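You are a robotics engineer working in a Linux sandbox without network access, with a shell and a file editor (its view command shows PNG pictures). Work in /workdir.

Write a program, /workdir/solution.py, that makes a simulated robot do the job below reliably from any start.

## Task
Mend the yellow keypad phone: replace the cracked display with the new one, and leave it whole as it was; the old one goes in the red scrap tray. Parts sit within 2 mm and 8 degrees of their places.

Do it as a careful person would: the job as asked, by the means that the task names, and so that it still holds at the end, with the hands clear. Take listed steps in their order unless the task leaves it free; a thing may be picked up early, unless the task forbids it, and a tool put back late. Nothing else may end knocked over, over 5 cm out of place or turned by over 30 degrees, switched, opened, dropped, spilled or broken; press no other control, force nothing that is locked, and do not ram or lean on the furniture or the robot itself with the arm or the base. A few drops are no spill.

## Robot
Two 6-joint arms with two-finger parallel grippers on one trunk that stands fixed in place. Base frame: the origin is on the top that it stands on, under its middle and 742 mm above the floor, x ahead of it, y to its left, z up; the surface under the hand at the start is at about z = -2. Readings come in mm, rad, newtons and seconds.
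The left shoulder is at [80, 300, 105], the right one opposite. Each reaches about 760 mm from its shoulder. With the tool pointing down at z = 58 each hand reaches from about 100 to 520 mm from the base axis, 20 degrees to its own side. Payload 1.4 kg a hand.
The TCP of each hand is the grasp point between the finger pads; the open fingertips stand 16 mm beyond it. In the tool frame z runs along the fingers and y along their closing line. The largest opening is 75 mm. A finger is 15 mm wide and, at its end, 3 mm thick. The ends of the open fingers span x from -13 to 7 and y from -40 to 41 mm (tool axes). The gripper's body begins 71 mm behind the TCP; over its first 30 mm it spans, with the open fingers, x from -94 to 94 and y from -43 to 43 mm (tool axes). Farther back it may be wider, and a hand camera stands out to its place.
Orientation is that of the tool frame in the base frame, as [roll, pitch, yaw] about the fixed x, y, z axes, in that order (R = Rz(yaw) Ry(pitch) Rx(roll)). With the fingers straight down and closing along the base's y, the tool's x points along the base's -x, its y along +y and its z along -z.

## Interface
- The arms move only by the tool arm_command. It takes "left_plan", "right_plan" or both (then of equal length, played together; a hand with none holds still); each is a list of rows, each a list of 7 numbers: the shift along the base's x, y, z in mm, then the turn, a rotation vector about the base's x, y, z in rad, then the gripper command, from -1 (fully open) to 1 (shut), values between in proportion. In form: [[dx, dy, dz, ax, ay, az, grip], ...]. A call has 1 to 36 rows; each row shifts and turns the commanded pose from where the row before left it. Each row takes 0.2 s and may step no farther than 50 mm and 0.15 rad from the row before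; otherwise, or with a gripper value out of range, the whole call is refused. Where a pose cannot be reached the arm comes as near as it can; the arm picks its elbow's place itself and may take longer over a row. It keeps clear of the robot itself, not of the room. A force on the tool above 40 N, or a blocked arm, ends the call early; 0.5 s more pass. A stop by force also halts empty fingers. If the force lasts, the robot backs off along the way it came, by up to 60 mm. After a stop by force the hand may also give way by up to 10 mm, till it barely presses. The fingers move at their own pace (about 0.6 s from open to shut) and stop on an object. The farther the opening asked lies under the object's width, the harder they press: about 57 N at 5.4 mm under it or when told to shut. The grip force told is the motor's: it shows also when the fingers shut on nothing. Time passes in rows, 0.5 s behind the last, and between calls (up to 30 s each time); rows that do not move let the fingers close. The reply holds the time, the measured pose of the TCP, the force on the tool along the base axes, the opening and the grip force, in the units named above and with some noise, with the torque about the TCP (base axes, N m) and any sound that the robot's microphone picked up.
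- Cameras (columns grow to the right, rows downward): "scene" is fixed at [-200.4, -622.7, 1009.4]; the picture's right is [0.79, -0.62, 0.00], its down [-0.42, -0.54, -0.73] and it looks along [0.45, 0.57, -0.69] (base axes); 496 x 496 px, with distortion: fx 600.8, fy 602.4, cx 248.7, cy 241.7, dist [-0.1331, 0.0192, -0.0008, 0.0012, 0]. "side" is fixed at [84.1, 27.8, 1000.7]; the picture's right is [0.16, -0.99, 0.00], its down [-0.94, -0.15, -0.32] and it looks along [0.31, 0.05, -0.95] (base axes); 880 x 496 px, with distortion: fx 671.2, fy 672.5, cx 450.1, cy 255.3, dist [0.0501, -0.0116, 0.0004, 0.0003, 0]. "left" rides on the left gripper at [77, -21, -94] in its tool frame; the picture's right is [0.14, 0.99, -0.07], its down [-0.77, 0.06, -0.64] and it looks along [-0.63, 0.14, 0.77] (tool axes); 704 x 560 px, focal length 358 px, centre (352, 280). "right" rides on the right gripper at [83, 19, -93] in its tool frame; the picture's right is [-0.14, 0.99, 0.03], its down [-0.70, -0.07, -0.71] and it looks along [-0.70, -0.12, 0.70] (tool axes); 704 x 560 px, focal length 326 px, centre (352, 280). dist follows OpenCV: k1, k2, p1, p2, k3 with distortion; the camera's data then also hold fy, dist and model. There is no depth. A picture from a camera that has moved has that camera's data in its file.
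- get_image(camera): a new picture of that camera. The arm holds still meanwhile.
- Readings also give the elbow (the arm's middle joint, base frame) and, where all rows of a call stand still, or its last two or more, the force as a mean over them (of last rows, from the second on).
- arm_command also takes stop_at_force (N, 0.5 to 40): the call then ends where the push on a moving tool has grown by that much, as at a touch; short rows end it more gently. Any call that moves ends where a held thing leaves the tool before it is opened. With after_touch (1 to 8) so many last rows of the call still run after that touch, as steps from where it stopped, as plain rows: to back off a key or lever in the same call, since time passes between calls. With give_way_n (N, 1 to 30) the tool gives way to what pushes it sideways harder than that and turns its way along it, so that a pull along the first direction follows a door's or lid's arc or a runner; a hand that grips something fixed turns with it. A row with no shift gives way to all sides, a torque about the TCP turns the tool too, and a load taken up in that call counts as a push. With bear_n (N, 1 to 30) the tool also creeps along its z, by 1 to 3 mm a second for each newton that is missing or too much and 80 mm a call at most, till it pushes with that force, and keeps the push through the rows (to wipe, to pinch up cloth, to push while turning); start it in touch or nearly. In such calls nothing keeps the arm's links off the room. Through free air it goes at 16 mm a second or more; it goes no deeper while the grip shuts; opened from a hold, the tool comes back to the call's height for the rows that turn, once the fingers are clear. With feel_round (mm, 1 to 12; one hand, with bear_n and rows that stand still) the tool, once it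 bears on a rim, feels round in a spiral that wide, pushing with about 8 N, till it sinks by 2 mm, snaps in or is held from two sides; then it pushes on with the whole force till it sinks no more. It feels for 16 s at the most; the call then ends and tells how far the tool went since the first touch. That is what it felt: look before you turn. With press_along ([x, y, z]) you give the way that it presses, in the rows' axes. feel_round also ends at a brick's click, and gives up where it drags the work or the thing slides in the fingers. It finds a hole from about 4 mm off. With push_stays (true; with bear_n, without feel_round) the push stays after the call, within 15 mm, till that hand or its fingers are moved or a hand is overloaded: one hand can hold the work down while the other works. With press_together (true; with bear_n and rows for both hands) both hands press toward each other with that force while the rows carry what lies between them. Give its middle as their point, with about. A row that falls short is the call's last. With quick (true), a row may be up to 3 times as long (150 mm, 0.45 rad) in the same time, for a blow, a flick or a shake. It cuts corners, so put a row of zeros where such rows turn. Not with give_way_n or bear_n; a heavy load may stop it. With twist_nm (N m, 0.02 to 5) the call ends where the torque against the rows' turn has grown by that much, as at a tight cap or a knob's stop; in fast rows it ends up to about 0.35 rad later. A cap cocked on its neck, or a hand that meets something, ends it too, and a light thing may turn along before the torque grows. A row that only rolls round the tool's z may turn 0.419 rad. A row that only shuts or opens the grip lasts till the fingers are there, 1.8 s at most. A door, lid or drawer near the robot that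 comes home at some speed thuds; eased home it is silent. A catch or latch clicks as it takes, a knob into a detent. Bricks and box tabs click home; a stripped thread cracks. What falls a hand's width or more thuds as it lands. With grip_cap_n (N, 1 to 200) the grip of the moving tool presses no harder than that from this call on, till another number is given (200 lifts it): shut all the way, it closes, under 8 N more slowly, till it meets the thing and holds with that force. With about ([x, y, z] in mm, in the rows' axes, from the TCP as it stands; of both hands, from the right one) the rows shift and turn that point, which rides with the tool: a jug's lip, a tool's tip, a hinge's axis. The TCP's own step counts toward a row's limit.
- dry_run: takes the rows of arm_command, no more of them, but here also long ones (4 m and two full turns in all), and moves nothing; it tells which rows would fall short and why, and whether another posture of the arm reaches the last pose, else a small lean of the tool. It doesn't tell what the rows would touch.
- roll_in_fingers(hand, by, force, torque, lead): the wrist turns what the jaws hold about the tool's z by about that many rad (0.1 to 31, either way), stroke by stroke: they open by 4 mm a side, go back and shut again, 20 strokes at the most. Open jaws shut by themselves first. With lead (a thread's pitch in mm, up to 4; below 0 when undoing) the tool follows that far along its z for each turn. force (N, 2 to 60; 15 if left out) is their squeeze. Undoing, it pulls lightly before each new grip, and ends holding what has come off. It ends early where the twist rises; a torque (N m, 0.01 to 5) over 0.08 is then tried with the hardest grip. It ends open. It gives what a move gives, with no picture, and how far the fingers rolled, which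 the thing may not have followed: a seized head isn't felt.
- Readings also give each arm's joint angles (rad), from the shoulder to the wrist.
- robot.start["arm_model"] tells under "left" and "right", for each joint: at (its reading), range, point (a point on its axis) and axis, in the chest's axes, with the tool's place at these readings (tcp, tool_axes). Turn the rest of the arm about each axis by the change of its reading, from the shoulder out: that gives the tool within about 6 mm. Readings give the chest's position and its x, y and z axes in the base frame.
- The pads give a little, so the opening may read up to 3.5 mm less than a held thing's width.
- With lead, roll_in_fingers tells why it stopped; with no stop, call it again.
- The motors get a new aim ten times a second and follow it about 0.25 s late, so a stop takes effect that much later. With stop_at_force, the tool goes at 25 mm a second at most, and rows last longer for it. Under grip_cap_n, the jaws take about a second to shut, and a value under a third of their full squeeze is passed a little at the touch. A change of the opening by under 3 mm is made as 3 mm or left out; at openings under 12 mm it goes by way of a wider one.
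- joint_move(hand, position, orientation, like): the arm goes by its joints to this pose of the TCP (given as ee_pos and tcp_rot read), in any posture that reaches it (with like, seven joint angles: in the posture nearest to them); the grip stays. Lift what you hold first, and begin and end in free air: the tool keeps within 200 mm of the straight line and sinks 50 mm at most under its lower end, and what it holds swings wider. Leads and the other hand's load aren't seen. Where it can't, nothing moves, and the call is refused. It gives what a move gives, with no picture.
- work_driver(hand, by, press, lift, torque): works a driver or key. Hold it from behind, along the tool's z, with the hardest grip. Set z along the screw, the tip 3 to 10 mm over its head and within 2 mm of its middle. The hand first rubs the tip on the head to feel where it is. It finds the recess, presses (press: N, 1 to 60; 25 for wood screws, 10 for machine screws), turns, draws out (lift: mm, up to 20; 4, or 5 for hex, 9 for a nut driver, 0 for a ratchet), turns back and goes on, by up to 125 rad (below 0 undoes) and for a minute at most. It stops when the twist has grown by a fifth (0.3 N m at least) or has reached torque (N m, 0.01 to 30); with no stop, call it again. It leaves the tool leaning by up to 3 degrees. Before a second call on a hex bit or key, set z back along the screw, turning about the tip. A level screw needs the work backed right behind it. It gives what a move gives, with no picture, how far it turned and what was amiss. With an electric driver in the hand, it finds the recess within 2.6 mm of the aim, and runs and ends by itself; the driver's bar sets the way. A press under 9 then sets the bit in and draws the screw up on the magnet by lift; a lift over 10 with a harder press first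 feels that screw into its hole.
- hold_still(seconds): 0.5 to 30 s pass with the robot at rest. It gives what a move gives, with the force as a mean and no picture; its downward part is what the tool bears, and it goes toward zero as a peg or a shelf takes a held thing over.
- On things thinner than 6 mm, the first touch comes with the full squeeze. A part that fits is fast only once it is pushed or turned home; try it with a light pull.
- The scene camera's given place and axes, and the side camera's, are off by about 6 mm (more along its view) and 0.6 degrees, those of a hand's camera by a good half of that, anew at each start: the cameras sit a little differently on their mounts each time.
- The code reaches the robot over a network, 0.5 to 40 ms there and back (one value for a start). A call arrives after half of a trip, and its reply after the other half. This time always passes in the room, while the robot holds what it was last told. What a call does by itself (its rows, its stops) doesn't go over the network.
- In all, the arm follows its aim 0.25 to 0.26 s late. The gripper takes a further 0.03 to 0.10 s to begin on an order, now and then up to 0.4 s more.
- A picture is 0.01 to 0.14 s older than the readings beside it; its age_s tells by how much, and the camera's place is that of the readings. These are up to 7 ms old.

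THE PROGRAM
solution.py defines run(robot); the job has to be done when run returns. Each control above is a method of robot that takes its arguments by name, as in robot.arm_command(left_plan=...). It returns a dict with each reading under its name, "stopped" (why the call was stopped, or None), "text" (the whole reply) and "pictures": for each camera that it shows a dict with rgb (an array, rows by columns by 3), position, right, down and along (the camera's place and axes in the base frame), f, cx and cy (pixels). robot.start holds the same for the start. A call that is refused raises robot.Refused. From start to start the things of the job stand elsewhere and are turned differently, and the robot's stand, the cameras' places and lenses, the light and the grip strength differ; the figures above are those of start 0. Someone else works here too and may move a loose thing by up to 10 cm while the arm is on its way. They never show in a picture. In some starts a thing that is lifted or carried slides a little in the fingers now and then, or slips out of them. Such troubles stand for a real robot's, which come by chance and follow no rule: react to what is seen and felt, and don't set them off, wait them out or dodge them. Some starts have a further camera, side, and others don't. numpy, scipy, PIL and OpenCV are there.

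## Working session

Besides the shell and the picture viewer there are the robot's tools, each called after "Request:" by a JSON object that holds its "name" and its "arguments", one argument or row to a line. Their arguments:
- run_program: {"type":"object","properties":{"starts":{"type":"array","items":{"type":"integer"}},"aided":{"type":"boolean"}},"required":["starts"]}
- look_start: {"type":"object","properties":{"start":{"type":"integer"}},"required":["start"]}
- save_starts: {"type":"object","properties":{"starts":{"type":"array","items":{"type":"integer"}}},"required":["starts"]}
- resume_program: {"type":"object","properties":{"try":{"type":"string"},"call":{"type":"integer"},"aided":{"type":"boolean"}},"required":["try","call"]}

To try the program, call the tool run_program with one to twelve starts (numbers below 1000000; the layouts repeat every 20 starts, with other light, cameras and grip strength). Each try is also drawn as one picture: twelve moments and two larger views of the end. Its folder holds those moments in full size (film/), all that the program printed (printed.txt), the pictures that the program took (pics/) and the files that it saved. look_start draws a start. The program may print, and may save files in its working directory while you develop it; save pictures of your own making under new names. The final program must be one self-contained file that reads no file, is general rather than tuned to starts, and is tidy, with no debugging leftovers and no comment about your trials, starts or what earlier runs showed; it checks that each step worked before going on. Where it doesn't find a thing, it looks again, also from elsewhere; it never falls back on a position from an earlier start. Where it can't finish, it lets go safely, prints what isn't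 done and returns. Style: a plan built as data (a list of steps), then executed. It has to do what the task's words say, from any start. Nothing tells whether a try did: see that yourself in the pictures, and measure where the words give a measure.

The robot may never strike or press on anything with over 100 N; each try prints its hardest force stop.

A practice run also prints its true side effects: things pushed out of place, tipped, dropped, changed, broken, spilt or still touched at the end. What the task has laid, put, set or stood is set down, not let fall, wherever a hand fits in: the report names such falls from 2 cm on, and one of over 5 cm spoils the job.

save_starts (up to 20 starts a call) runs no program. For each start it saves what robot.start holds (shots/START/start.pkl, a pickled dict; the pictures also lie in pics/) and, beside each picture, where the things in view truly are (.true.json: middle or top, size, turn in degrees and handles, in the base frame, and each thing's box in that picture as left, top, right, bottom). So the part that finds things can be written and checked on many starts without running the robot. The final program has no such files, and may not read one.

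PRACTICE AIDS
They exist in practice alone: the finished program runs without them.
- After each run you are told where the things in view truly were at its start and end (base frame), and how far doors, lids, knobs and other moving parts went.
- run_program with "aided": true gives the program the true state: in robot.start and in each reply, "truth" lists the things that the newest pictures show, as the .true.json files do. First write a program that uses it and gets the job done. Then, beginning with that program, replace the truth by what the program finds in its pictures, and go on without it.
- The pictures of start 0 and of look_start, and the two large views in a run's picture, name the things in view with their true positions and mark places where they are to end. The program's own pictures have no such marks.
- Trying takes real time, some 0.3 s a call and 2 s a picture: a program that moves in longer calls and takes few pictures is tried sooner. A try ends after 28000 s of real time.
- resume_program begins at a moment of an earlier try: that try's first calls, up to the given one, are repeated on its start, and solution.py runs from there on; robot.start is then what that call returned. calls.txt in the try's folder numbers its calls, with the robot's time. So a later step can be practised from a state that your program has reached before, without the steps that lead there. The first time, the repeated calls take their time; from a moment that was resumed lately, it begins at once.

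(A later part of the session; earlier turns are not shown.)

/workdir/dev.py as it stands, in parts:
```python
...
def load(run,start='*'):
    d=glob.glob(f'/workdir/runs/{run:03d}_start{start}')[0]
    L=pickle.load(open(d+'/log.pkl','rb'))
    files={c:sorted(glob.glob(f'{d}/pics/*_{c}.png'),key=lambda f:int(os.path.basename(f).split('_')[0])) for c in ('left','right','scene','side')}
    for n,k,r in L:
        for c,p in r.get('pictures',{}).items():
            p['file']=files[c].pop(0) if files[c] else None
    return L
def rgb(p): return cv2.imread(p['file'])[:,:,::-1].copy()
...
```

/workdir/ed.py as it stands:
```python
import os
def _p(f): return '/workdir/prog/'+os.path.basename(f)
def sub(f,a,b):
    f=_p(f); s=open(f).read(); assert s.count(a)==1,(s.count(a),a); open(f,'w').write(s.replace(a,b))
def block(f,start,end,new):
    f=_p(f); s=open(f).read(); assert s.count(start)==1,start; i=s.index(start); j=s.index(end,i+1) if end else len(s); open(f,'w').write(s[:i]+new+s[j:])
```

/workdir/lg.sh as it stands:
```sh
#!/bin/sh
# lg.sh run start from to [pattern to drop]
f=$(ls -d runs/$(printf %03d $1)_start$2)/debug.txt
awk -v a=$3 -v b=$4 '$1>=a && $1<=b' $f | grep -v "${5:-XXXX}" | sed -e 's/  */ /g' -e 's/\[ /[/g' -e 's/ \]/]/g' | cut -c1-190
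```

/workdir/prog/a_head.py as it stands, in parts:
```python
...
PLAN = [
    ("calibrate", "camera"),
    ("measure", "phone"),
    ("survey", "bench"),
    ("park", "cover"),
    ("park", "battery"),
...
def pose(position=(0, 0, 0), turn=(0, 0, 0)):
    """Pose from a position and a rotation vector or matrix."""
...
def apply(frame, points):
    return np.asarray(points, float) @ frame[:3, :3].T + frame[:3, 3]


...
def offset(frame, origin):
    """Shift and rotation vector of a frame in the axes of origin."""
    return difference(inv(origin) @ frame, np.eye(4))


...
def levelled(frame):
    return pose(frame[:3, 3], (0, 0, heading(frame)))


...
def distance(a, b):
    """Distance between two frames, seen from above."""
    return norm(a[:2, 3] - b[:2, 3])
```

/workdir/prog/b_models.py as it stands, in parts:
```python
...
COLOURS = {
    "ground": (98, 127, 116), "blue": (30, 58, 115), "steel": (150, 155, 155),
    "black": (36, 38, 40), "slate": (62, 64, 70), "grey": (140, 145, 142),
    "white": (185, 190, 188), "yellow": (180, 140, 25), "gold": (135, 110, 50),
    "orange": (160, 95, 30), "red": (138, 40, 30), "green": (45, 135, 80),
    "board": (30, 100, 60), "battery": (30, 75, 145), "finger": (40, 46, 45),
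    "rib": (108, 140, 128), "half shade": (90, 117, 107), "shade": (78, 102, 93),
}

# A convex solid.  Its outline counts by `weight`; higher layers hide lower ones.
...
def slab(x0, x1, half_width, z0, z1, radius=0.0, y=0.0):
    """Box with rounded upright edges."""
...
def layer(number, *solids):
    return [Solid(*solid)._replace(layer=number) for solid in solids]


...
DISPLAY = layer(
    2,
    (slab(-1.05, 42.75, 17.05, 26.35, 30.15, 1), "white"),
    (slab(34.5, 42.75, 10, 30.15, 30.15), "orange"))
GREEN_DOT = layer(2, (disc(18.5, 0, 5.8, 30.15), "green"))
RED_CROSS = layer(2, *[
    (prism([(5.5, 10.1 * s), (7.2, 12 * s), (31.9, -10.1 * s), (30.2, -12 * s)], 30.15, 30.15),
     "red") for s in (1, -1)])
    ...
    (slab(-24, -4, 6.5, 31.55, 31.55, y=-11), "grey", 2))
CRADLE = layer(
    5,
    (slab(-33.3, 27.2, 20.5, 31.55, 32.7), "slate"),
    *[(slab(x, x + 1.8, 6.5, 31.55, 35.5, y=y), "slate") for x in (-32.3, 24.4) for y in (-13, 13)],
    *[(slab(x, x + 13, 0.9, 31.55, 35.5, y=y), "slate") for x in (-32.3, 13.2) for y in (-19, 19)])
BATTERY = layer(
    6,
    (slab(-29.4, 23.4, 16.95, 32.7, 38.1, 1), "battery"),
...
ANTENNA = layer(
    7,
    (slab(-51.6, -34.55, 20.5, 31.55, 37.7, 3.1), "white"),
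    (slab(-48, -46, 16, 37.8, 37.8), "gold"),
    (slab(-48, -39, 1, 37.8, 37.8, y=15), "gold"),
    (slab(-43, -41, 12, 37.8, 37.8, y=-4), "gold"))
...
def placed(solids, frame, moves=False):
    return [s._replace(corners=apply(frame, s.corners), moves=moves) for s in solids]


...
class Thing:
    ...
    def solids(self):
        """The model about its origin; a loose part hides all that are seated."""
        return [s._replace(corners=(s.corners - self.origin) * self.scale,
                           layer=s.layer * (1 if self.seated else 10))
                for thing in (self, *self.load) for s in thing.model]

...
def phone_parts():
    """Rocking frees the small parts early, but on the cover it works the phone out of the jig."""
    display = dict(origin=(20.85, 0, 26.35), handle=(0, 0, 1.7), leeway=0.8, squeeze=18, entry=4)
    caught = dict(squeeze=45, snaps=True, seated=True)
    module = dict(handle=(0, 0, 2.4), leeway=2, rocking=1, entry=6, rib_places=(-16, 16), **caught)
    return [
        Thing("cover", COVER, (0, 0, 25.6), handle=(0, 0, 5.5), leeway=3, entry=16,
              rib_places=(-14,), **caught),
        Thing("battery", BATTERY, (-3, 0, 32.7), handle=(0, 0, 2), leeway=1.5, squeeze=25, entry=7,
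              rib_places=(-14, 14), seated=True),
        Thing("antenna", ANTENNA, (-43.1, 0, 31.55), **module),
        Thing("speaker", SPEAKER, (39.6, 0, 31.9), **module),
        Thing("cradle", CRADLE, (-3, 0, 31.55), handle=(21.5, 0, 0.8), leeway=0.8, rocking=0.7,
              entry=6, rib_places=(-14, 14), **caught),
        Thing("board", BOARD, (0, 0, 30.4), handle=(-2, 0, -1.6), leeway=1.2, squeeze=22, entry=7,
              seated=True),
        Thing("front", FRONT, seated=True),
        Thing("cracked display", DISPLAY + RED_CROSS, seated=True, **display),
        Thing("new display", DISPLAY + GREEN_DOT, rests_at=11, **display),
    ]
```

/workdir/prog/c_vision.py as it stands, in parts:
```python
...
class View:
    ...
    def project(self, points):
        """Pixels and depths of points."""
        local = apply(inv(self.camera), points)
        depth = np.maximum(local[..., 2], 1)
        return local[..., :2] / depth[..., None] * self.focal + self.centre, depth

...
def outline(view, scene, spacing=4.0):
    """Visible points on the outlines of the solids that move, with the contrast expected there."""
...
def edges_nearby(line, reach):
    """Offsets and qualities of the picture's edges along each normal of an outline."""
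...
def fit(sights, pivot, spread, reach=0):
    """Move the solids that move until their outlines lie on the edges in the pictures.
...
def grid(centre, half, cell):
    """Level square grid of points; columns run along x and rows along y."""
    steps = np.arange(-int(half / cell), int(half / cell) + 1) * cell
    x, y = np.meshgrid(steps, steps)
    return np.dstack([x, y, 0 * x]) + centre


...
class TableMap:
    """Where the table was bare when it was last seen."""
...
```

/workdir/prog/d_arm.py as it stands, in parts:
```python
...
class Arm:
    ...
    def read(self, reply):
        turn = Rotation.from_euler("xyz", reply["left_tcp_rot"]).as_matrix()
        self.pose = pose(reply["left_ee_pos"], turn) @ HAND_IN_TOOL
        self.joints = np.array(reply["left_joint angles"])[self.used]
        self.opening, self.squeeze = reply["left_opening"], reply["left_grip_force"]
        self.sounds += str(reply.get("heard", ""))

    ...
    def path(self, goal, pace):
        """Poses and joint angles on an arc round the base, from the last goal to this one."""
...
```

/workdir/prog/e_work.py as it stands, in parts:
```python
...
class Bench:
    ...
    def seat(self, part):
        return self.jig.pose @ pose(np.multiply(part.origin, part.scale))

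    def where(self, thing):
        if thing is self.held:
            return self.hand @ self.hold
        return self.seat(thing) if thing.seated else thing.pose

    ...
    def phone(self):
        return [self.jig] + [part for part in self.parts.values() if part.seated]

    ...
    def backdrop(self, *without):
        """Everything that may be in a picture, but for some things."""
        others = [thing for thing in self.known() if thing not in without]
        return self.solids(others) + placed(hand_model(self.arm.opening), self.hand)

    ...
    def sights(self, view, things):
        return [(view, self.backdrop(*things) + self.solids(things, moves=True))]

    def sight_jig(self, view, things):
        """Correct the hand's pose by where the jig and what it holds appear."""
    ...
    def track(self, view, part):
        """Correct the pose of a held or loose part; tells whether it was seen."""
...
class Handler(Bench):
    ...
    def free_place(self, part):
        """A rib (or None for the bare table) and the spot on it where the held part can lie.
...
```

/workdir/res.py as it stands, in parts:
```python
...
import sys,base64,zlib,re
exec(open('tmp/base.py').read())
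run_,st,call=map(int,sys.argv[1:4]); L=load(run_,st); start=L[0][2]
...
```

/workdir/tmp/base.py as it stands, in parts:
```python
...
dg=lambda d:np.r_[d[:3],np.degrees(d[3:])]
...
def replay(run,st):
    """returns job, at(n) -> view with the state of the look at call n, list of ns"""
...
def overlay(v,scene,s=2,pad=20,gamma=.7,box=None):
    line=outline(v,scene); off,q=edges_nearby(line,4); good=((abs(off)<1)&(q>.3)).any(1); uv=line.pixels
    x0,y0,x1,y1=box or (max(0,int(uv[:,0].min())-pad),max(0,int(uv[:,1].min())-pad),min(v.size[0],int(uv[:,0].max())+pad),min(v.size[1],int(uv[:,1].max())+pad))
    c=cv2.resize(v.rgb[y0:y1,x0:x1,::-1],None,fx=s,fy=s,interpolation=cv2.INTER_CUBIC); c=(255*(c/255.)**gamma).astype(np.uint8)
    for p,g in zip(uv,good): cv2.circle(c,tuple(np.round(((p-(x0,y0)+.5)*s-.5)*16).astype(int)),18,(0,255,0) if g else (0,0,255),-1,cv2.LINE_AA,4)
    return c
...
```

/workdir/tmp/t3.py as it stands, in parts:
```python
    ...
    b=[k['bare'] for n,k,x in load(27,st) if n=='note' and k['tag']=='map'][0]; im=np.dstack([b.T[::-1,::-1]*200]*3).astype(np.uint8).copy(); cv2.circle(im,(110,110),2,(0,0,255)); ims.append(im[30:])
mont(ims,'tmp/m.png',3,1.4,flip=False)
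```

Request:
{"name": "resume_program", "arguments": {
  "try": "051_start22",
  "call": 158
}}

```text
start 22: the program ran to its end; ended at 1073 s after 350 calls; force stops 0; side effects: none; picture: runs/052_start22/film.png
truly, at the start (base frame, mm): new display middle [426.0, -15.0, 5.0], turned -95.0 degrees; keypad phone front middle [366.0, 121.0, 20.0], turned -97.0 degrees; yellow phone cover middle [366.0, 121.0, 24.0], turned -97.0 degrees; red scrap tray top [454.0, 276.0, -4.0], turned -106.0 degrees; phone earpiece middle [431.0, -306.0, 4.0], turned -97.0 degrees; large shield middle [378.0, -259.0, 4.0], turned -97.0 degrees; front camera middle [437.0, -262.0, 4.0], turned -97.0 degrees; small main board middle [370.0, -326.0, 4.0], turned -97.0 degrees; rear camera middle [426.0, -350.0, 5.0], turned -97.0 degrees; red scrap tray middle [454.0, 276.0, 2.0], turned -106.0 degrees; headphone jack middle [442.0, -221.0, 4.0], turned -97.0 degrees; small shield middle [384.0, -211.0, 4.0], turned -97.0 degrees; sim reader middle [315.0, -249.0, 4.0], turned -97.0 degrees; blue parts mat middle [322.0, -271.0, -3.0], turned -97.0 degrees; memory card reader middle [321.0, -205.0, 4.0], turned -97.0 degrees; vibration motor middle [262.0, -243.0, 4.0], turned -97.0 degrees
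truly, at the end (base frame, mm): new display middle [426.0, -15.0, 5.0], turned -95.0 degrees; long circuit board middle [366.0, 121.0, 22.0], turned -97.0 degrees; blue phone battery middle [364.0, 122.0, 27.0], turned -97.0 degrees; keypad phone front middle [366.0, 121.0, 20.0], turned -97.0 degrees; speaker module middle [212.0, 123.0, -5.0], turned -97.0 degrees; antenna module middle [256.0, 133.0, -5.0], turned -97.0 degrees; battery cradle middle [364.0, 122.0, 25.0], turned -97.0 degrees; yellow phone cover middle [320.0, 238.0, -1.0], turned -97.0 degrees; red scrap tray top [454.0, 276.0, -4.0], turned -106.0 degrees; phone earpiece middle [431.0, -306.0, 4.0], turned -97.0 degrees; large shield middle [378.0, -259.0, 4.0], turned -97.0 degrees; front camera middle [437.0, -262.0, 4.0], turned -97.0 degrees; small main board middle [370.0, -326.0, 4.0], turned -97.0 degrees; rear camera middle [426.0, -350.0, 5.0], turned -97.0 degrees; headphone jack middle [442.0, -221.0, 4.0], turned -97.0 degrees; small shield middle [384.0, -211.0, 4.0], turned -97.0 degrees
snap_on cradle: the cradle is not where it was
snap_on cradle: the cradle is not where it was
snap_on cradle: the cradle is not in its seat
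mount battery: the arm stopped (stopped in row 7 (left hand): the held thing left the tool; the commanded pose is now the measured one)
```

```bash
cd /workdir && ./lg.sh 52 22 0 150 "travel\|settle\|grasp\|hover\|release\|approach\|set_down\|lift" | cut -c1-140
```

```text
 1 0 == park battery
 2 287 grip 45.0 45.1
 7 298 see [0.92] hand-part [0.08 -2.52 13.26 0.2 0.14 -0.11]
 13 317 see [0.92] hand-part [-0.31 0.51 2.26 -0.1 0. 0.06]
 14 319 grip 27.2 32.2
 15 319 see [0.94] hand-part [-0.28 0.23 2.25 0.03 -0.07 0.03]
 17 323 see [0.92, 0.9] hold [-0.22 0.22 2.23 -0.2 -0.34 -0.11] seat [1.69 1.41 12.62 -0.05 0.11 0.23]
 17 323 place table [-210. -10.]
 25 355 lowered [-0.46 -0.58 -1.66 -0.05 0.14 -0.]
 26 356 grip 45.0 45.1
 28 359 see [0.98] hand-part [-0.56 -1.11 13.61 -0.32 -0.05 -0.05]
 28 359 == park cradle
 29 360 grip 51.9 52.2
 34 372 see [0.9] hand-part [20.74 1.87 10.74 -0.1 0.05 -0.14]
 43 402 see [0.89] hand-part [20.84 1.42 1.12 0. -0.01 -0.17]
 44 404 grip 34.1 38.9
 45 404 see [0.9] hand-part [20.89 0.23 1.18 -0.34 -0.05 -0.16]
 61 429 HEARD pop None [-4.6, 2.5, -2.1]
 61 429 unsnap cradle 16 [6.4, -3.0, -7.6] [0.25, 0.03, -0.13] pop
 63 432 parted [0.97, 0.79, 0.79, 0.92]
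 64 432 see [0.95, 0.73, 0.73] hold [21.99 0.56 0.96 0.48 -1.94 -0.24] seat [-0.48 0.89 17.5 -0.79 1.78 0.12]
 64 432 place table [-150. 180.]
 72 466 lowered [-0.18 -0.63 -2.87 0.18 0.13 -0.05]
 73 467 grip 51.9 52.2
 75 470 see [0.82, 0.8] hand-part [22.63 -0.93 11.36 0.84 -2.08 -0.7]
 76 471 grip 75 75.1
 86 480 == snap_on cradle
 87 481 grip 51.9 52.2
 94 492 see [0.82, 0.8] hand-part [20.18 0.77 11.65 0.45 1.02 0.25]
 96 498 see [0.77, 0.76, 0.77, 0.76] hand-part [19.85 -0.31 1.31 -0.07 0.22 -0.12]
 99 505 see [0.83, 0.84] hand-part [20.75 0.42 1.08 0.04 -0.3 0.04]
100 506 grip 34.1 38.9
101 506 see [0.84, 0.86] hand-part [20.85 0.14 1.08 0.04 -0.3 -0.21]
103 510 LOST cradle [0.52, 0.52]
103 510 !! MISHAP the cradle is not where it was [0.52, 0.52]
103 510 recover
105 515 == snap_on cradle
106 515 see [0.63, 0.63] hold [20.86 0.07 1.2 -0.08 -0.71 -0.28]
109 522 see [0.96, 0.79, 0.79] hold [21.1 0.41 0.91 0.06 -0.89 0.17] seat [-3.85 -3.69 9.77 -0.38 0.25 -0.97]
114 537 see [0.94, 0.82] hold [21.21 0.49 0.47 0.18 -0.38 0.29] seat [-0.08 0.82 5.45 -0.08 -0.23 -0.]
116 544 lowered [-0.11 0.59 2.13 0.15 -0.17 -0.12]
117 544 see [0.96, 0.89] hold [21.3 0.61 0.38 0.34 -0.87 0.29] seat [-0.64 -0.26 2.35 0. 0.36 -0.23]
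117 544 misfit cradle held [-0.64 -0.26 2.35 0. 0.36 -0.23]
117 544 press
122 554 HEARD snap None [-3.6, 1.6, 22.3]
124 558 grip 51.9 52.2
126 561 see [0.96, 0.69, 0.67, 0.69, 0.67] hand-part [20.45 -0.47 11.11 -0.13 -0.82 0.7] seat [0.05 -0.15 0.02 0. 0. -0.58]
126 561 misfit cradle free [0.05 -0.15 0.02 0. 0. -0.58]
126 561 == mount battery
127 562 grip 45.0 45.1
133 574 see [0.99] hand-part [0.58 0.34 13.96 0.04 -0.12 0.18]
135 579 see [0.98] hand-part [-0.61 0.87 2.23 0.1 0.11 -0.11]
136 580 grip 27.2 32.6
137 580 see [0.99] hand-part [-0.5 -0.04 2.09 0.1 0.11 -0.11]
139 584 see [0.98] hold [-0.19 0.04 1.76 0.22 -0.46 -0.18]
142 590 see [0.93, 0.93] hold [0.19 0.17 1.33 0.11 -0.66 -0.27] seat [1.88 0.31 11.48 0.48 -0.19 0.16]
150 616 see [0.94, 0.98] hold [0.21 0.2 1.21 -0.01 -0.56 -0.27] seat [0.31 -0.52 7.16 0.19 -0.16 -0.05]
```

```bash
cd /workdir && ./lg.sh 52 22 151 400 "travel\|settle\|grasp\|hover\|release\|approach\|set_down\|lift\|grip \|lowered\|hand-part" | cut -c1-135; cat > tmp/t.py <<'E'
exec(open('tmp/base.py').read())
j,at,ns=replay(52,22); ims=[]; p=j.parts['cradle']
for n in (80,82,84,103,126):
    v=at(n); j.track(v,p); F=j.where(p)
    uv=v.project(apply(F,p.solids[0].corners))[0]; c=uv.mean(0); 
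    x0,y0=int(c[0]-95),int(c[1]-105); im=cv2.resize(v.rgb[max(y0,0):y0+210,x0:x0+190,::-1][::-1,::-1],None,fx=2,fy=2,interpolation=cv2.INTER_CUBIC); ims.append(cv2.resize((255*(im/255.)**.7).astype(np.uint8),(380,420)))
cv2.imwrite('tmp/m.png',np.hstack(ims[1:]))
E
python - < tmp/t.py
```

```text
153 623 see [0.95, 0.97] hold [0.22 0.2 1.04 0.16 -0.84 -0.29] seat [-0.01 -0.07 0.4 0.12 0.37 0.05]
153 623 misfit battery held [-0.01 -0.07 0.4 0.12 0.37 0.05]
156 627 misfit battery free [0.14 -0.08 0.01 0. 0. 0.41]
156 627 == park battery
170 658 see [0.93, 1.0] hold [-0.52 0.21 1.62 0.12 0.25 -0.83] seat [-0.23 -0.75 12.37 -0.04 -0.42 0.65]
170 658 place table [-210. -10.]
181 695 == park cradle
228 801 HEARD pop None [-2.3, 1.3, -1.5]
228 801 unsnap cradle 21 [1.4, -0.7, -12.1] [0.11, -0.1, 0.05] pop
230 804 parted [0.97, 0.74, 0.74, 1.0]
231 804 see [0.98, 0.78, 0.78] hold [19.97 0.53 0.78 0.42 -1.18 0.44] seat [0.44 -0.64 29.34 -0.68 1.22 -0.18]
231 804 place table [-150. 180.]
243 846 == snap_on cradle
258 872 LOST cradle [0.54, 0.54]
258 872 !! MISHAP the cradle is not where it was [0.54, 0.54]
258 872 recover
260 877 == snap_on cradle
261 877 see [0.65, 0.65] hold [20.95 0.07 1.28 -0.16 -0.63 -0.27]
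264 883 see [0.96, 0.8] hold [21.4 0.52 0.58 0.02 -1.01 -0.06] seat [0.1 -2.8 11.95 -0.75 0.04 -0.2]
268 895 see [0.96, 0.86] hold [21.32 0.49 0.59 0.16 -1.1 0.1] seat [0.63 1.05 5.63 -0.02 0.21 -0.17]
271 902 see [0.95, 0.83] hold [21.54 0.72 0.31 0.2 -1.61 0.08] seat [-0.36 -0.06 2.83 0.06 0.32 -0.17]
271 902 misfit cradle held [-0.36 -0.06 2.83 0.06 0.32 -0.17]
271 902 !! MISHAP the cradle is not in its seat 
271 902 recover
273 906 == snap_on cradle
274 906 parted [0.96, 0.84, 0.96]
275 906 see [0.96, 0.84] hold [21.45 0.48 0.39 0.49 -1.1 -0.02] seat [3.01 1.87 9.57 -0.66 -0.59 -0.14]
277 908 see [0.96, 0.83] hold [21.45 0.51 0.45 0.59 -1.28 0.01] seat [1.05 -1.49 10.93 -0.31 -0.25 -0.4]
282 924 see [0.96, 0.78, 0.78] hold [21.58 0.78 0.19 0.61 -1.48 0.19] seat [-0.01 0.16 5.37 0.07 0.3 -0.18]
285 931 see [0.96, 0.86] hold [21.38 0.53 0.53 0.67 -1.43 0.18] seat [-0.49 -0.37 2.27 -0.07 -0.15 -0.1]
285 931 misfit cradle held [-0.49 -0.37 2.27 -0.07 -0.15 -0.1]
285 931 press
289 939 HEARD snap None [-4.7, 1.4, 18.0]
293 944 misfit cradle free [0.04 -0.07 0.03 0. 0. -0.3]
293 944 == mount battery
307 972 see [0.98] hold [0.61 0.02 1.26 0.2 -0.63 -0.01]
309 976 HEARD None stopped in row 7 (left hand): the held thing left the tool; the commanded pose is now the measured one [-0.1, 0.2, -
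309 976 !! MISHAP the arm stopped (stopped in row 7 (left hand): the held thing left the tool; the commanded pose is now the measured o
309 976 recover
312 981 == mount battery
315 984 LOST battery [0.86, 0.13, 0.14, 0.05, 0.05]
315 984 spot battery 0.97 0.97 [-152.23 -30.77 6.97 0.45 2.84 -7.35]
317 993 drag from [-153. -29. 8. -1. -2. -8.] 12.0 by [-0. -3.] 12.0
317 993 grip_for [-0. 0. 1.95] True
330 1022 see [0.95] hold [0.37 0.04 1.63 0.09 -0.62 0.14]
333 1027 see [0.93, 0.87] hold [0.46 0.17 1.46 0.08 -0.1 0.08] seat [0.96 8.53 10.13 0.27 -0.68 -0.05]
342 1057 see [0.93, 0.96] hold [0.76 0.21 1.12 -0.01 -0.6 -0.08] seat [0.64 -2.05 7.35 0.27 0.46 -0.09]
344 1061 see [0.93, 0.97] hold [0.7 0.23 1.18 -0.07 -0.52 -0.11] seat [-0.38 0.22 6.12 0.09 0.09 0.02]
347 1069 see [0.94, 0.99] hold [0.6 0.21 1.07 0.09 -0.74 -0.11] seat [-0.08 -0.13 0.49 -0.06 0.08 0.01]
347 1069 misfit battery held [-0.08 -0.13 0.49 -0.06 0.08 0.01]
350 1073 misfit battery free [0.04 -0.09 0.01 0. 0. -0.03]
```

View /workdir/tmp/m.png

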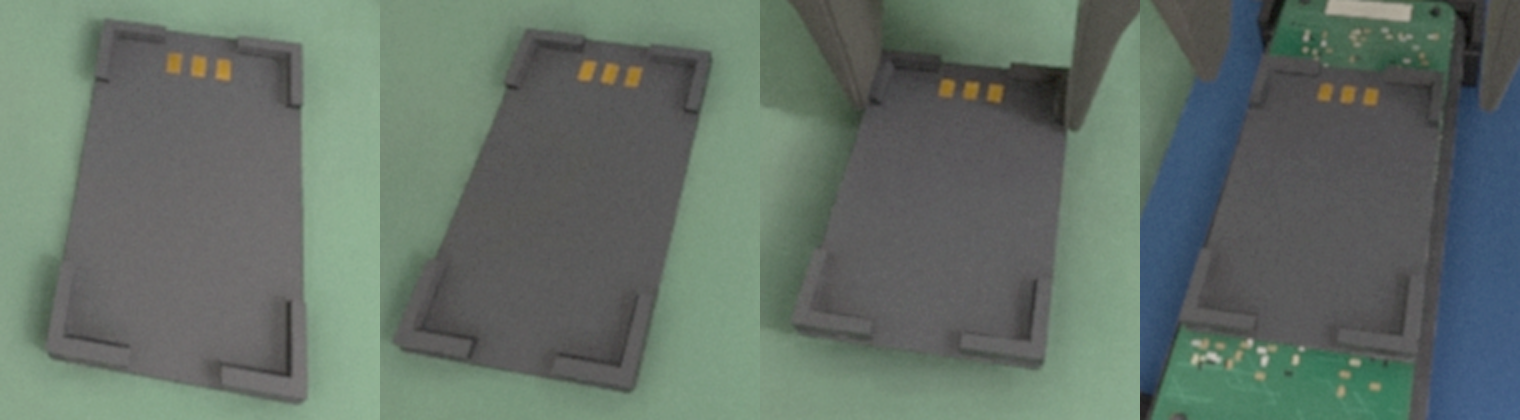

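```bash
cd /workdir && cat > tmp/t.py <<'E'
exec(open('tmp/base.py').read())
from scipy.optimize import least_squares
j,at,ns=replay(52,22); p=j.parts['cradle']
def model(q):
    x0,x1,w,h,lx,ly,g0,g1,gw,gp,gz,t=q
    return layer(5,(slab(x0,x1,w,31.55,t),"slate"),
      *[(slab(x,x+2,ly/2,31.55,h,y=s*(w-ly/2)),"slate") for x in (x0,x1-2) for s in (-1,1)],
      *[(slab(x,x+lx,1,31.55,h,y=s*(w-1)),"slate") for x in (x0,x1-lx) for s in (-1,1)],
      *[(slab(g0,g1,gw,gz,gz,y=y),"gold",2) for y in (-gp,0,gp)])
q=np.array([-33,27,20.5,35.5,13,14,17,21,1.5,5,32.8,32.7])
N=[75,78,80,82,84,86,94,96,99,101,103,106,258,261]; S=[34,43,126,293]
data=[]
for n in N+S:
    v=at(n); data.append([v,j.backdrop(p),j.seat(p) if n in S else j.where(p),n])
p.seated=False
for it in range(4):
    p.model=model(q); obs=[]; sh=[]
    for d in data:
        v,bd,F,n=d
        if n not in S: F,s=fit([(v,bd+placed(p.solids,F,True))],F,(5,5,5,.01,.01,.05),0); d[2]=F; sh.append(round(s,2))
        line=outline(v,bd+placed(p.solids,F,True),3); off,ql=edges_nearby(line,4); tr=ql/(1+(off/2)**2)**2; b=tr.argmax(1); o=off[np.arange(len(b)),b]; ok=tr.max(1)>.1
        loc=apply(inv(F),line.points)/p.scale+p.origin
        # which solid / box coords
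        ids=np.array([[np.maximum(np.maximum(s.corners.min(0)-l,l-s.corners.max(0)),0).sum()<1e-4 for s in p.model][::-1].index(True) for l in loc]); ids=len(p.model)-1-ids
        lo=np.array([s.corners.min(0) for s in p.model]); hi=np.array([s.corners.max(0) for s in p.model]); u=(loc-lo[ids])/(hi[ids]-lo[ids]+1e-9)
        obs.append((v,F,ids[ok],u[ok],line.normals[ok],(line.pixels+o[:,None]*line.normals)[ok],n))
    def res(x):
        m=model(x[:12]); lo=np.array([s.corners.min(0) for s in m]); hi=np.array([s.corners.max(0) for s in m]); r=[]
        for i,(v,F,ids,u,nr,px,n) in enumerate(obs):
            e=x[12+6*i:18+6*i]; pts=apply(F@pose(e[:3],e[3:]),(lo[ids]+u*(hi[ids]-lo[ids])-p.origin)*p.scale)
            r+=[((v.project(pts)[0]-px)*nr).sum(1), e/((.02,.02,.02,3e-4,3e-4,3e-4) if n in S else (5,5,5,.003,.003,.1))*.3]
        return np.concatenate(r+[(x[2:3]-20.5)*30])
    x=least_squares(res,np.r_[q,np.zeros(6*len(obs))],loss='soft_l1',f_scale=.6,max_nfev=8).x; q=x[:12]; print(q,sh)
E
time python - < tmp/t.py
```

```text
[-33.24  26.72  20.4   35.24  13.26  13.18  17.53  21.86   1.41   4.98  33.05  33.06] [0.76, 0.8, 0.68, 0.68, 0.76, 0.81, 0.71, 0.71, 0.71, 0.78, 0.62, 0.68, 0.61, 0.69]
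[-33.48  26.3   20.37  35.71  13.48  13.17  17.13  21.45   1.4    4.97  33.6   33.63] [0.93, 0.98, 0.94, 0.9, 0.95, 0.93, 0.94, 0.9, 0.91, 0.94, 0.74, 0.84, 0.75, 0.85]
[-33.57  27.83  20.73  33.67  14.18  13.38  18.3   22.69   1.42   5.05  31.8   31.  ] [0.95, 0.97, 0.95, 0.89, 0.95, 0.95, 0.95, 0.91, 0.93, 0.95, 0.75, 0.84, 0.76, 0.85]
[-33.45  27.96  20.72  33.69  14.11  13.39  18.42  22.81   1.42   5.05  31.82  30.94] [0.95, 0.96, 0.94, 0.91, 0.94, 0.93, 0.95, 0.89, 0.92, 0.94, 0.75, 0.83, 0.77, 0.84]
real	0m6.939s
user	0m10.044s
sys	0m0.140s
```

```bash
cd /workdir && sed -i 's/\[(x\[2:3\]-20.5)\*30\]/[(x[2:3]-20.5)*30,(x[10:12]-(32.8,32.7))*300]/; s/range(4)/range(6)/' tmp/t.py && cat >> tmp/t.py <<'E'
p.model=model(q); ims=[]
for v,bd,F,n in data:
    if n in (103,106,126): im=overlay(v,bd+placed(p.solids,F,True),s=3,pad=15)[::-1,::-1]; ims.append(cv2.resize(im,None,fx=450/im.shape[0],fy=450/im.shape[0],interpolation=cv2.INTER_AREA))
cv2.imwrite('tmp/m.png',np.hstack(ims))
E
python - < tmp/t.py | tail -3
```

```text
[-33.48  27.09  20.52  34.8   13.78  13.23  17.75  22.11   1.41   5.01  32.8   32.7 ] [0.94, 0.98, 0.94, 0.9, 0.95, 0.92, 0.95, 0.9, 0.91, 0.94, 0.75, 0.84, 0.75, 0.84]
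[-33.48  27.1   20.52  34.8   13.78  13.22  17.75  22.11   1.41   5.01  32.8   32.7 ] [0.95, 0.98, 0.94, 0.9, 0.95, 0.93, 0.95, 0.9, 0.91, 0.94, 0.75, 0.83, 0.75, 0.84]
[-33.48  27.1   20.52  34.8   13.75  13.22  17.75  22.11   1.41   5.01  32.8   32.7 ] [0.95, 0.98, 0.94, 0.9, 0.95, 0.93, 0.94, 0.9, 0.91, 0.94, 0.74, 0.82, 0.76, 0.84]
```

View /workdir/tmp/m.png

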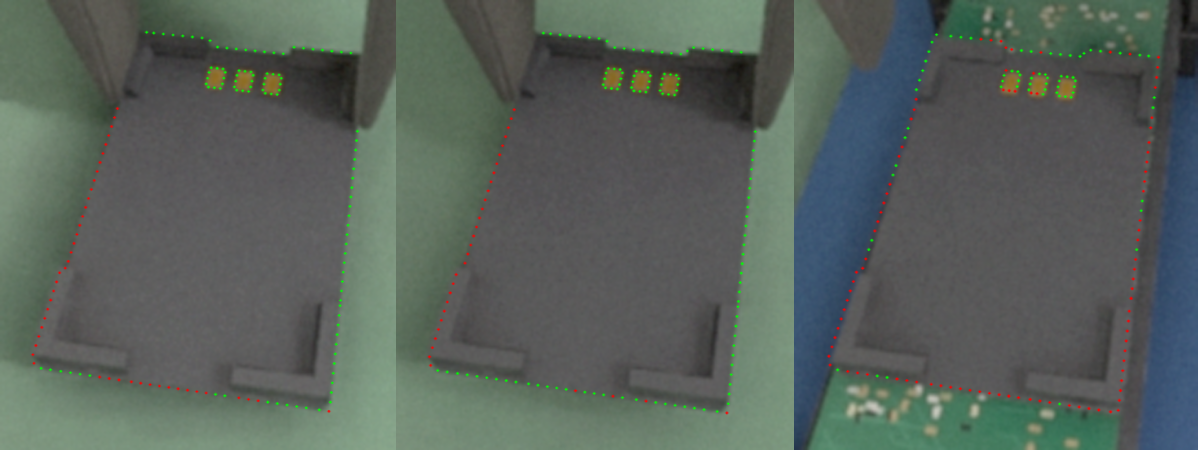

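```bash
cd /workdir && python - <<'E'
from ed import *
f='prog/b_models.py'
block(f,'CRADLE = layer(','BATTERY = layer(','''CRADLE = layer(
    5,
    (slab(-33.3, 27.3, 20.5, 31.55, 32.7), "plastic"),
    *[(slab(x, x + 2, 6.6, 31.55, 34.8, y=y), "plastic") for x in (-33.3, 25.3) for y in (-13.9, 13.9)],
    *[(slab(x, x + 13.6, 1, 31.55, 34.8, y=y), "plastic") for x in (-33.3, 13.7) for y in (-19.5, 19.5)],
    *[(slab(17.9, 22.25, 1.4, 32.8, 32.8, y=y), "gold", 2) for y in (-5, 0, 5)])
''')
sub(f,'''"shade": (78, 102, 93),
''','''"shade": (78, 102, 93),
    "plastic": (72, 73, 76),
''')
sub(f,'handle=(21.5, 0, 0.8)','handle=(22.5, 0, 0.7)')
E
cat > tmp/t.py <<'E'
exec(open('tmp/base.py').read())
j,at,ns=replay(52,22); p=j.parts['cradle']
for col in [(62,64,70),(72,73,76),(84,84,86),(95,95,97)]:
    COLOURS['plastic']=col; out=[]
    for n in [64,75,82,96,103,106,109,114,117,126,231,258,271,285,293]:
        v=at(n)
        if distance(j.hand,j.jig.pose)<65: j.sight_jig(v,j.phone())
        g=j.where(p); F,s=fit(j.sights(v,[p]),g,(2,.4,1.5,.01,.05,.01),16); out.append('%.2f'%s)
        if n in (117,271,285,126,293) and col[0]==84: print(n,dg(offset(F,j.seat(p))),dg(offset(j.hand,F)))
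    print(col,*out)
# displays
old=DISPLAY
new=layer(2,(slab(-1.05,42.75,17.05,26.35,30.15,1),"grey",.5),(slab(-1.05,42.75,17.05,30.15,30.15,1),"white"),(slab(34.5,42.75,10,30.15,30.15),"orange"))
for run,st in [(51,24),(50,23),(51,22),(51,29),(51,27)]:
    j,at,ns=replay(run,st); txt=open(f'runs/{run:03d}_start{st}/debug.txt').read().split('\n'); cur=None; rows=[]
    for l in txt:
        w=l.split()
        if len(w)>3 and w[2]=='==': cur=' '.join(w[4:]) if 'display' in l else None
        if cur and len(w)>2 and w[2]=='see': rows.append((int(w[0]),cur))
    R=[]
    for n,name in rows[:40]:
        v=at(n); p=j.parts[name]; j.parts['battery'].seated=False
        if p.seated: continue
        if distance(j.hand,j.jig.pose)<65: j.sight_jig(v,j.phone())
        r=[]; g=j.where(p) if p is j.held else levelled(p.pose)
        for m in (old,new):
            p.model=m+(GREEN_DOT if 'new' in name else RED_CROSS)
            r.append(fit([(v,j.backdrop(p)+placed(p.solids,g,True))],g,(2,.4,1.5,.01,.05,.01) if p is j.held else (12,12,8,.004,.004,.15),16))
        R.append(np.r_[r[0][1],r[1][1],dg(offset(r[1][0],r[0][0]))[[0,2,4]]])
    R=np.array(R); print(st,len(R),'min',R.min(0),'mean',R.mean(0),'max',R.max(0)[2:])
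E
python - < tmp/t.py
```

```text
(62, 64, 70) 0.89 0.94 0.90 0.90 0.75 0.82 0.88 0.90 0.93 0.91 0.91 0.75 0.91 0.92 0.88
(72, 73, 76) 0.89 0.94 0.90 0.90 0.76 0.83 0.89 0.90 0.93 0.91 0.90 0.76 0.90 0.91 0.89
117 [-0.43 -0.09  1.68  0.39  0.29  0.29] [21.09  0.27  1.02 -0.05 -0.8  -0.23]
126 [-0.38 -0.12  0.46 -0.36  0.13  0.5 ] [20.84 -0.95 10.71  0.22 -0.95 -0.38]
271 [-0.16  0.13  2.19  0.31  0.26  0.39] [21.35  0.32  0.93 -0.06 -1.55 -0.48]
285 [-0.36 -0.28  1.79  0.29 -0.07  0.39] [21.25  0.27  1.04  0.3  -1.51 -0.3 ]
293 [-0.27 -0.09  0.29 -0.38  0.06  0.46] [21.88  1.06  9.52  0.47 -1.64 -0.3 ]
(84, 84, 86) 0.89 0.96 0.90 0.91 0.78 0.88 0.86 0.90 0.92 0.90 0.88 0.75 0.90 0.90 0.88
(95, 95, 97) 0.88 0.96 0.91 0.93 0.78 0.90 0.84 0.89 0.91 0.88 0.87 0.77 0.88 0.90 0.85
24 38 min [ 0.63  0.87 -3.16  0.   -3.22] mean [ 0.82  0.97 -1.63  1.57 -0.34] max [-0.05  3.8  -0.03]
23 27 min [ 0.82  0.62 -1.6   0.05 -3.31] mean [ 0.97  0.93 -0.8   0.62 -0.37] max [-0.23  1.27 -0.02]
22 15 min [ 0.82  0.84 -1.33  0.19 -0.7 ] mean [ 0.96  0.92 -0.65  0.61 -0.21] max [-0.22  1.25 -0.03]
29 15 min [ 0.84  0.89 -1.15  0.24 -1.01] mean [ 0.97  0.96 -0.47  0.53 -0.26] max [-0.22  1.26 -0.02]
27 2 min [ 0.97  0.97 -0.21  0.14 -0.28] mean [ 0.99  0.98 -0.17  0.18 -0.19] max [-0.14  0.23 -0.11]
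```

```bash
cd /workdir && sed -i 's/"plastic": (72, 73, 76)/"plastic": (78, 78, 81)/' prog/b_models.py && cat > tmp/t.py <<'E'
exec(open('tmp/base.py').read())
ims=[]
for run,st,n in [(51,24,340),(50,23,348),(51,22,287),(51,29,279),(51,24,313)]:
    j,at,ns=replay(run,st); v=at(n); p=j.parts['new display']
    p.model=layer(2,(slab(-1.05,42.75,17.05,26.35,30.15,1),"white",0),(slab(34.5,42.75,10,30.15,30.15),"orange"),(slab(5,42.75,17.05,29,30.15,1),"white",0))[:2]+GREEN_DOT
    g=levelled(p.pose); F,s=fit([(v,j.backdrop(p)+placed(p.solids,g,True))],g,(12,12,8,.004,.004,.15),16)
    p.model=DISPLAY+GREEN_DOT; G,s2=fit([(v,j.backdrop(p)+placed(p.solids,g,True))],g,(12,12,8,.004,.004,.15),16); print(st,s,s2,dg(offset(F,G)))
    k=p.scale; a=v.project(apply(G,np.array([[-21.9,0,3.8],[-21.9,0,0]])*k))[0]; c=a.mean(0)
    x0,y0=int(c[0]-50),int(c[1]-14); im=cv2.resize(v.rgb[y0:y0+34,x0:x0+100,::-1],None,fx=6,fy=6,interpolation=cv2.INTER_CUBIC)
    for q in a: cv2.drawMarker(im,tuple(np.round((q-(x0,y0)+.5)*6).astype(int)),(0,0,255),cv2.MARKER_CROSS,9)
    ims.append(im[::-1,::-1])
ims.append(0*im); cv2.imwrite('tmp/m.png',np.vstack([np.hstack(ims[i:i+2]) for i in (0,2,4)]))
E
python - < tmp/t.py
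```

```text
24 1.0 0.6341463414634146 [-2.62 -0.2   2.55 -0.05 -0.19 -0.74]
23 1.0 1.0 [-0.32  0.    0.31 -0.   -0.04  0.  ]
22 1.0 1.0 [ 0.2   0.1  -0.32  0.02 -0.06 -0.13]
29 1.0 1.0 [-0.5  -0.11  0.6   0.03  0.09 -0.15]
24 1.0 0.991304347826087 [-0.39  0.01  0.3   0.02 -0.01 -0.1 ]
```

View /workdir/tmp/m.png

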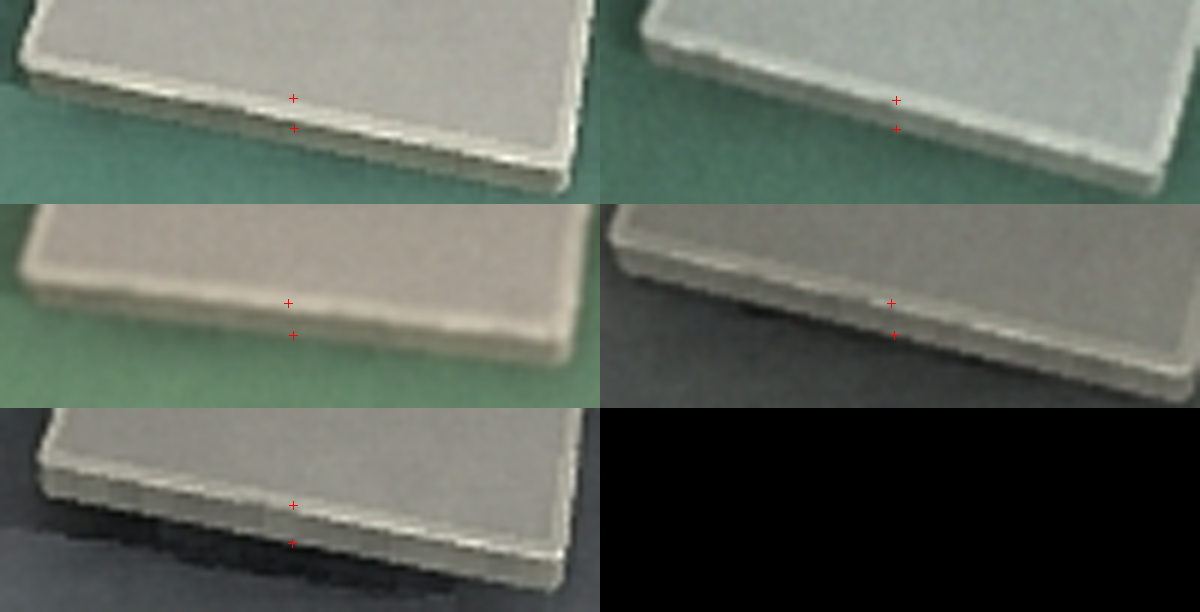

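```bash
cd /workdir && cat > tmp/t.py <<'E'
exec(open('tmp/base.py').read())
old=DISPLAY; COLOURS['side']=(122,124,118)
V=[old+layer(2,(slab(-1.06,-1.06,16.5,26.35,29.25),c,w)) for c,w in (('grey',.5),('side',.5))]
for run,st in [(51,24),(50,23),(51,22),(51,29),(51,27),(51,21),(37,5)]:
    j,at,ns=replay(run,st); txt=open(f'runs/{run:03d}_start{st}/debug.txt').read().split('\n'); cur=None; rows=[]
    for l in txt:
        w=l.split()
        if len(w)>3 and w[2]=='==': cur=' '.join(w[4:]) if 'display' in l else None
        if cur and len(w)>2 and w[2]=='see': rows.append((int(w[0]),cur))
    R=[]
    for n,name in rows[:22]+rows[22:][-8:]:
        v=at(n); p=j.parts[name]; j.parts['battery'].seated=False
        if p.seated: continue
        if distance(j.hand,j.jig.pose)<65: j.sight_jig(v,j.phone())
        r=[]; g=j.where(p) if p is j.held else levelled(p.pose)
        for m in (old,*V):
            p.model=m+(GREEN_DOT if 'new' in name else RED_CROSS)
            r.append(fit([(v,j.backdrop(p)+placed(p.solids,g,True))],g,(2,.4,1.5,.01,.05,.01) if p is j.held else (12,12,8,.004,.004,.15),16))
        R.append([np.r_[r[0][1],x[1],dg(offset(x[0],r[0][0]))[[2,4]]] for x in r[1:]])
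    R=np.array(R)
    for i in (0,1): print(st,len(R),'min',R[:,i].min(0),'mean',R[:,i].mean(0),'max',R[:,i].max(0)[2:])
E
python - < tmp/t.py
```

```text
24 28 min [ 0.63  0.92 -0.08 -2.39] mean [ 0.84  0.97  1.03 -0.13] max [3.24 0.44]
24 28 min [ 0.63  0.89 -0.08 -2.38] mean [ 0.84  0.98  1.03 -0.13] max [3.25 0.44]
23 27 min [ 0.82  0.89 -0.08 -0.63] mean [0.97 0.97 0.02 0.03] max [0.43 0.34]
23 27 min [ 0.82  0.86 -0.17 -0.63] mean [0.97 0.95 0.01 0.03] max [0.43 0.33]
22 15 min [ 0.82  0.87 -0.06 -0.01] mean [0.96 0.96 0.03 0.08] max [0.2  0.35]
22 15 min [ 0.82  0.87 -0.06 -0.01] mean [0.96 0.95 0.02 0.08] max [0.2  0.35]
29 15 min [ 0.84  0.88 -0.1  -0.5 ] mean [0.97 0.96 0.04 0.07] max [0.37 0.43]
29 15 min [ 0.84  0.88 -0.1  -0.5 ] mean [0.97 0.96 0.04 0.07] max [0.37 0.43]
27 2 min [ 0.97  0.97 -0.07  0.03] mean [ 0.99  0.98 -0.05  0.07] max [-0.03  0.11]
27 2 min [ 0.97  0.97 -0.07  0.03] mean [ 0.99  0.98 -0.05  0.06] max [-0.02  0.08]
21 11 min [ 0.82  0.87 -0.03 -0.02] mean [0.95 0.96 0.09 0.1 ] max [0.7  0.37]
21 11 min [ 0.82  0.87 -0.03 -0.02] mean [0.95 0.96 0.09 0.1 ] max [0.7  0.37]
5 12 min [ 0.83  0.89 -0.11 -0.19] mean [0.94 0.95 0.02 0.09] max [0.15 0.38]
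5 12 min [ 0.83  0.89 -0.11 -0.19] mean [0.94 0.95 0.02 0.09] max [0.15 0.38]
```

```bash
cd /workdir && python - <<'E'
from ed import *
f='prog/b_models.py'
sub(f,'''    (slab(34.5, 42.75, 10, 30.15, 30.15), "orange"))''','''    (slab(-1.06, -1.06, 16.5, 26.35, 29.25), "grey", 0.5),
    (slab(34.5, 42.75, 10, 30.15, 30.15), "orange"))''')
E
cat > tmp/t.py <<'E'
exec(open('tmp/base.py').read())
old=ANTENNA
V=[old+layer(7,(slab(-51.61,-51.61,17.5,31.55,37.6),'grey',.5))]
for run,st in [(51,24),(50,23),(51,22),(51,29),(51,27),(51,21),(51,28),(51,26)]:
    j,at,ns=replay(run,st); txt=open(f'runs/{run:03d}_start{st}/debug.txt').read().split('\n'); cur=None; rows=[]
    for l in txt:
        w=l.split()
        if len(w)>3 and w[2]=='==': cur=' '.join(w[4:]) if 'antenna' in l else None
        if cur and len(w)>2 and w[2]=='see': rows.append((int(w[0]),cur))
    R=[]
    for n,name in rows:
        v=at(n); p=j.parts[name]
        if p.seated: continue
        if distance(j.hand,j.jig.pose)<65: j.sight_jig(v,j.phone())
        r=[]; g=j.where(p) if p is j.held else levelled(p.pose)
        for m in (old,*V):
            p.model=m
            r.append(fit([(v,j.backdrop(p)+placed(p.solids,g,True))],g,(2,.4,1.5,.01,.05,.01) if p is j.held else (12,12,8,.004,.004,.15),16))
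        R.append([np.r_[r[0][1],x[1],dg(offset(x[0],r[0][0]))[[2,4]]] for x in r[1:]])
    R=np.array(R)
    for i in (0,): print(st,len(R),'min',R[:,i].min(0),'mean',R[:,i].mean(0),'max',R[:,i].max(0)[2:])
E
python - < tmp/t.py
cat > tmp/park.py <<'E'
exec(open('tmp/base.py').read())
for d in sorted(glob.glob('runs/0*_start*')):
    run,st=int(d[5:8]),int(d.split('start')[1])
    if run<33 or not os.path.exists(d+'/log.pkl'): continue
    L=load(run,st); M=[k for n,k,_ in L if n=='note' and 'bare' in k]
    if not M: continue
    j,at,ns=replay(run,st); i=[x for x in L].index([x for x in L if x[0]=='note' and 'bare' in x[1]][0]) if 0 else 0
    n0=int([l for l in open(d+'/debug.txt') if '== park cover' in l][0].split()[0]); at([n for n in ns if n>n0][0])
    j.table=TableMap.__new__(TableMap); j.table.points=grid(j.jig.pose[:3,3],330,3.0); j.table.bare=M[0]['bare']; out=[]
    for name in [n for v,n in PLAN if v=='park']+['new display']:
        p=j.parts[name]; p.seated=False; j.held=p; j.hold=inv(p.grip)
        try: rib,spot=j.free_place(p); p.pose=spot; out.append(('R' if rib else '')+'%d,%d'%tuple(offset(spot,j.jig.pose)[:2]))
        except Mishap: out.append('NONE'); p.seated=True
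        j.held=None
    print(run,st,'R%3.0f'%distance(j.jig.pose,j.arm.base),len(j.ribs),*out)
E
python - < tmp/park.py
```

```text
24 10 min [ 0.82  0.95 -0.04 -0.3 ] mean [ 0.93  0.97 -0.01 -0.13] max [0.06 0.  ]
23 11 min [ 0.95  0.94 -0.09 -0.35] mean [ 0.98  0.97 -0.   -0.13] max [ 0.13 -0.  ]
22 10 min [ 0.98  0.93 -0.16 -0.47] mean [ 0.99  0.97 -0.02 -0.17] max [ 0.14 -0.01]
29 10 min [ 0.93  0.96 -0.1  -0.33] mean [ 0.98  0.98 -0.04 -0.15] max [ 0. -0.]
27 2 min [ 1.    0.94 -0.06 -0.18] mean [ 1.    0.96 -0.01 -0.1 ] max [ 0.03 -0.02]
21 2 min [ 0.98  0.94 -0.09 -0.3 ] mean [ 0.99  0.96 -0.01 -0.15] max [ 0.06 -0.01]
28 2 min [ 0.94  0.96 -0.1  -0.33] mean [ 0.97  0.96 -0.05 -0.17] max [-0.01 -0.01]
26 2 min [ 0.99  0.98 -0.06 -0.3 ] mean [ 1.    0.98 -0.   -0.16] max [ 0.06 -0.01]
Still running in the background as job /tmp/bash_jobs.1000/5bb321610514 (pid 9827).
```

```bash
cd /workdir && cat /tmp/bash_jobs.1000/5bb321610514/stdout | tail -n +9; tail -3 /tmp/bash_jobs.1000/5bb321610514/stderr; ps aux | grep python | head -3 | cut -c1-150; uptime
```

```text
34 1 R311 5 -150,-10 20,100 20,159 -110,60 -110,130 R-82,-129 R-166,-147
34 12 R375 4 -20,180 -130,59 -140,0 -119,119 -160,-70 R-119,-167 -110,179
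34 4 R325 5 -160,0 -30,180 -150,70 R9,-111 R-110,-160 R-86,-96 -100,180
34 9 R181 5 R-47,-200 R-123,-131 -110,-50 R-128,-195 R68,-206 R-29,-136 NONE
35 1 R311 5 -20,90 -120,-10 0,160 -40,160 -130,50 R-84,-132 -180,-10
35 9 R180 5 R-48,-200 R-124,-132 -110,-50 R-129,-195 R68,-206 R-30,-136 -160,-50
36 1 R311 5 -150,40 -180,-69 -100,110 R-145,-144 -100,179 R-79,-132 R-38,-185
36 6 R216 4 R-66,-215 -140,-10 R-109,-142 R-153,-207 NONE R-38,-148 NONE
37 12 R376 4 -20,180 -130,60 -140,0 -120,120 -200,10 R-120,-168 -110,180
37 13 R270 5 -170,-50 -20,180 -110,20 R-173,-138 R-113,-201 R-100,-133 R-183,-207
37 3 R387 4 -160,80 -100,180 20,180 -160,150 R-139,-186 R-115,-127 NONE
37 5 R324 5 -80,180 -120,-10 -110,50 R-122,-108 R-121,-174 R-27,-108 -180,-30
50 23 R387 4 -160,60 -150,-10 -199,-9 -169,130 R-141,-186 R-115,-128 NONE
51 20 R301 5 -160,-9 R-116,-140 -120,180 R-93,-208 R-19,-212 R-29,-145 NONE
51 21 R311 5 -149,50 -159,-70 -89,119 R-150,-145 R-85,-194 R-84,-132 -79,180
51 22 R349 5 R-106,-189 -200,-10 -129,179 R-7,-124 NONE R-97,-123 NONE
51 24 R325 5 R-113,-157 -200,0 R6,-111 R-35,-171 NONE R-89,-95 NONE
51 26 R215 4 R-65,-215 -150,-10 -210,-10 R-151,-206 R-137,-139 R-44,-149 NONE
51 27 R305 4 R-17,-180 -140,59 -200,-10 R7,-119 NONE R-89,-125 NONE
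51 28 R206 5 R-37,-177 R-103,-108 20,100 R-112,-167 R47,-189 R-15,-118 NONE
51 29 R181 5 R-49,-201 R-124,-131 -110,-49 R-128,-195 -170,-49 R-31,-139 R54,-206
agent     9965  0.0  0.0   4320  2640 ?        S    12:21   0:00 grep python
 12:21:06 up  9:56,  0 users,  load average: 0.92, 0.88, 0.55
```

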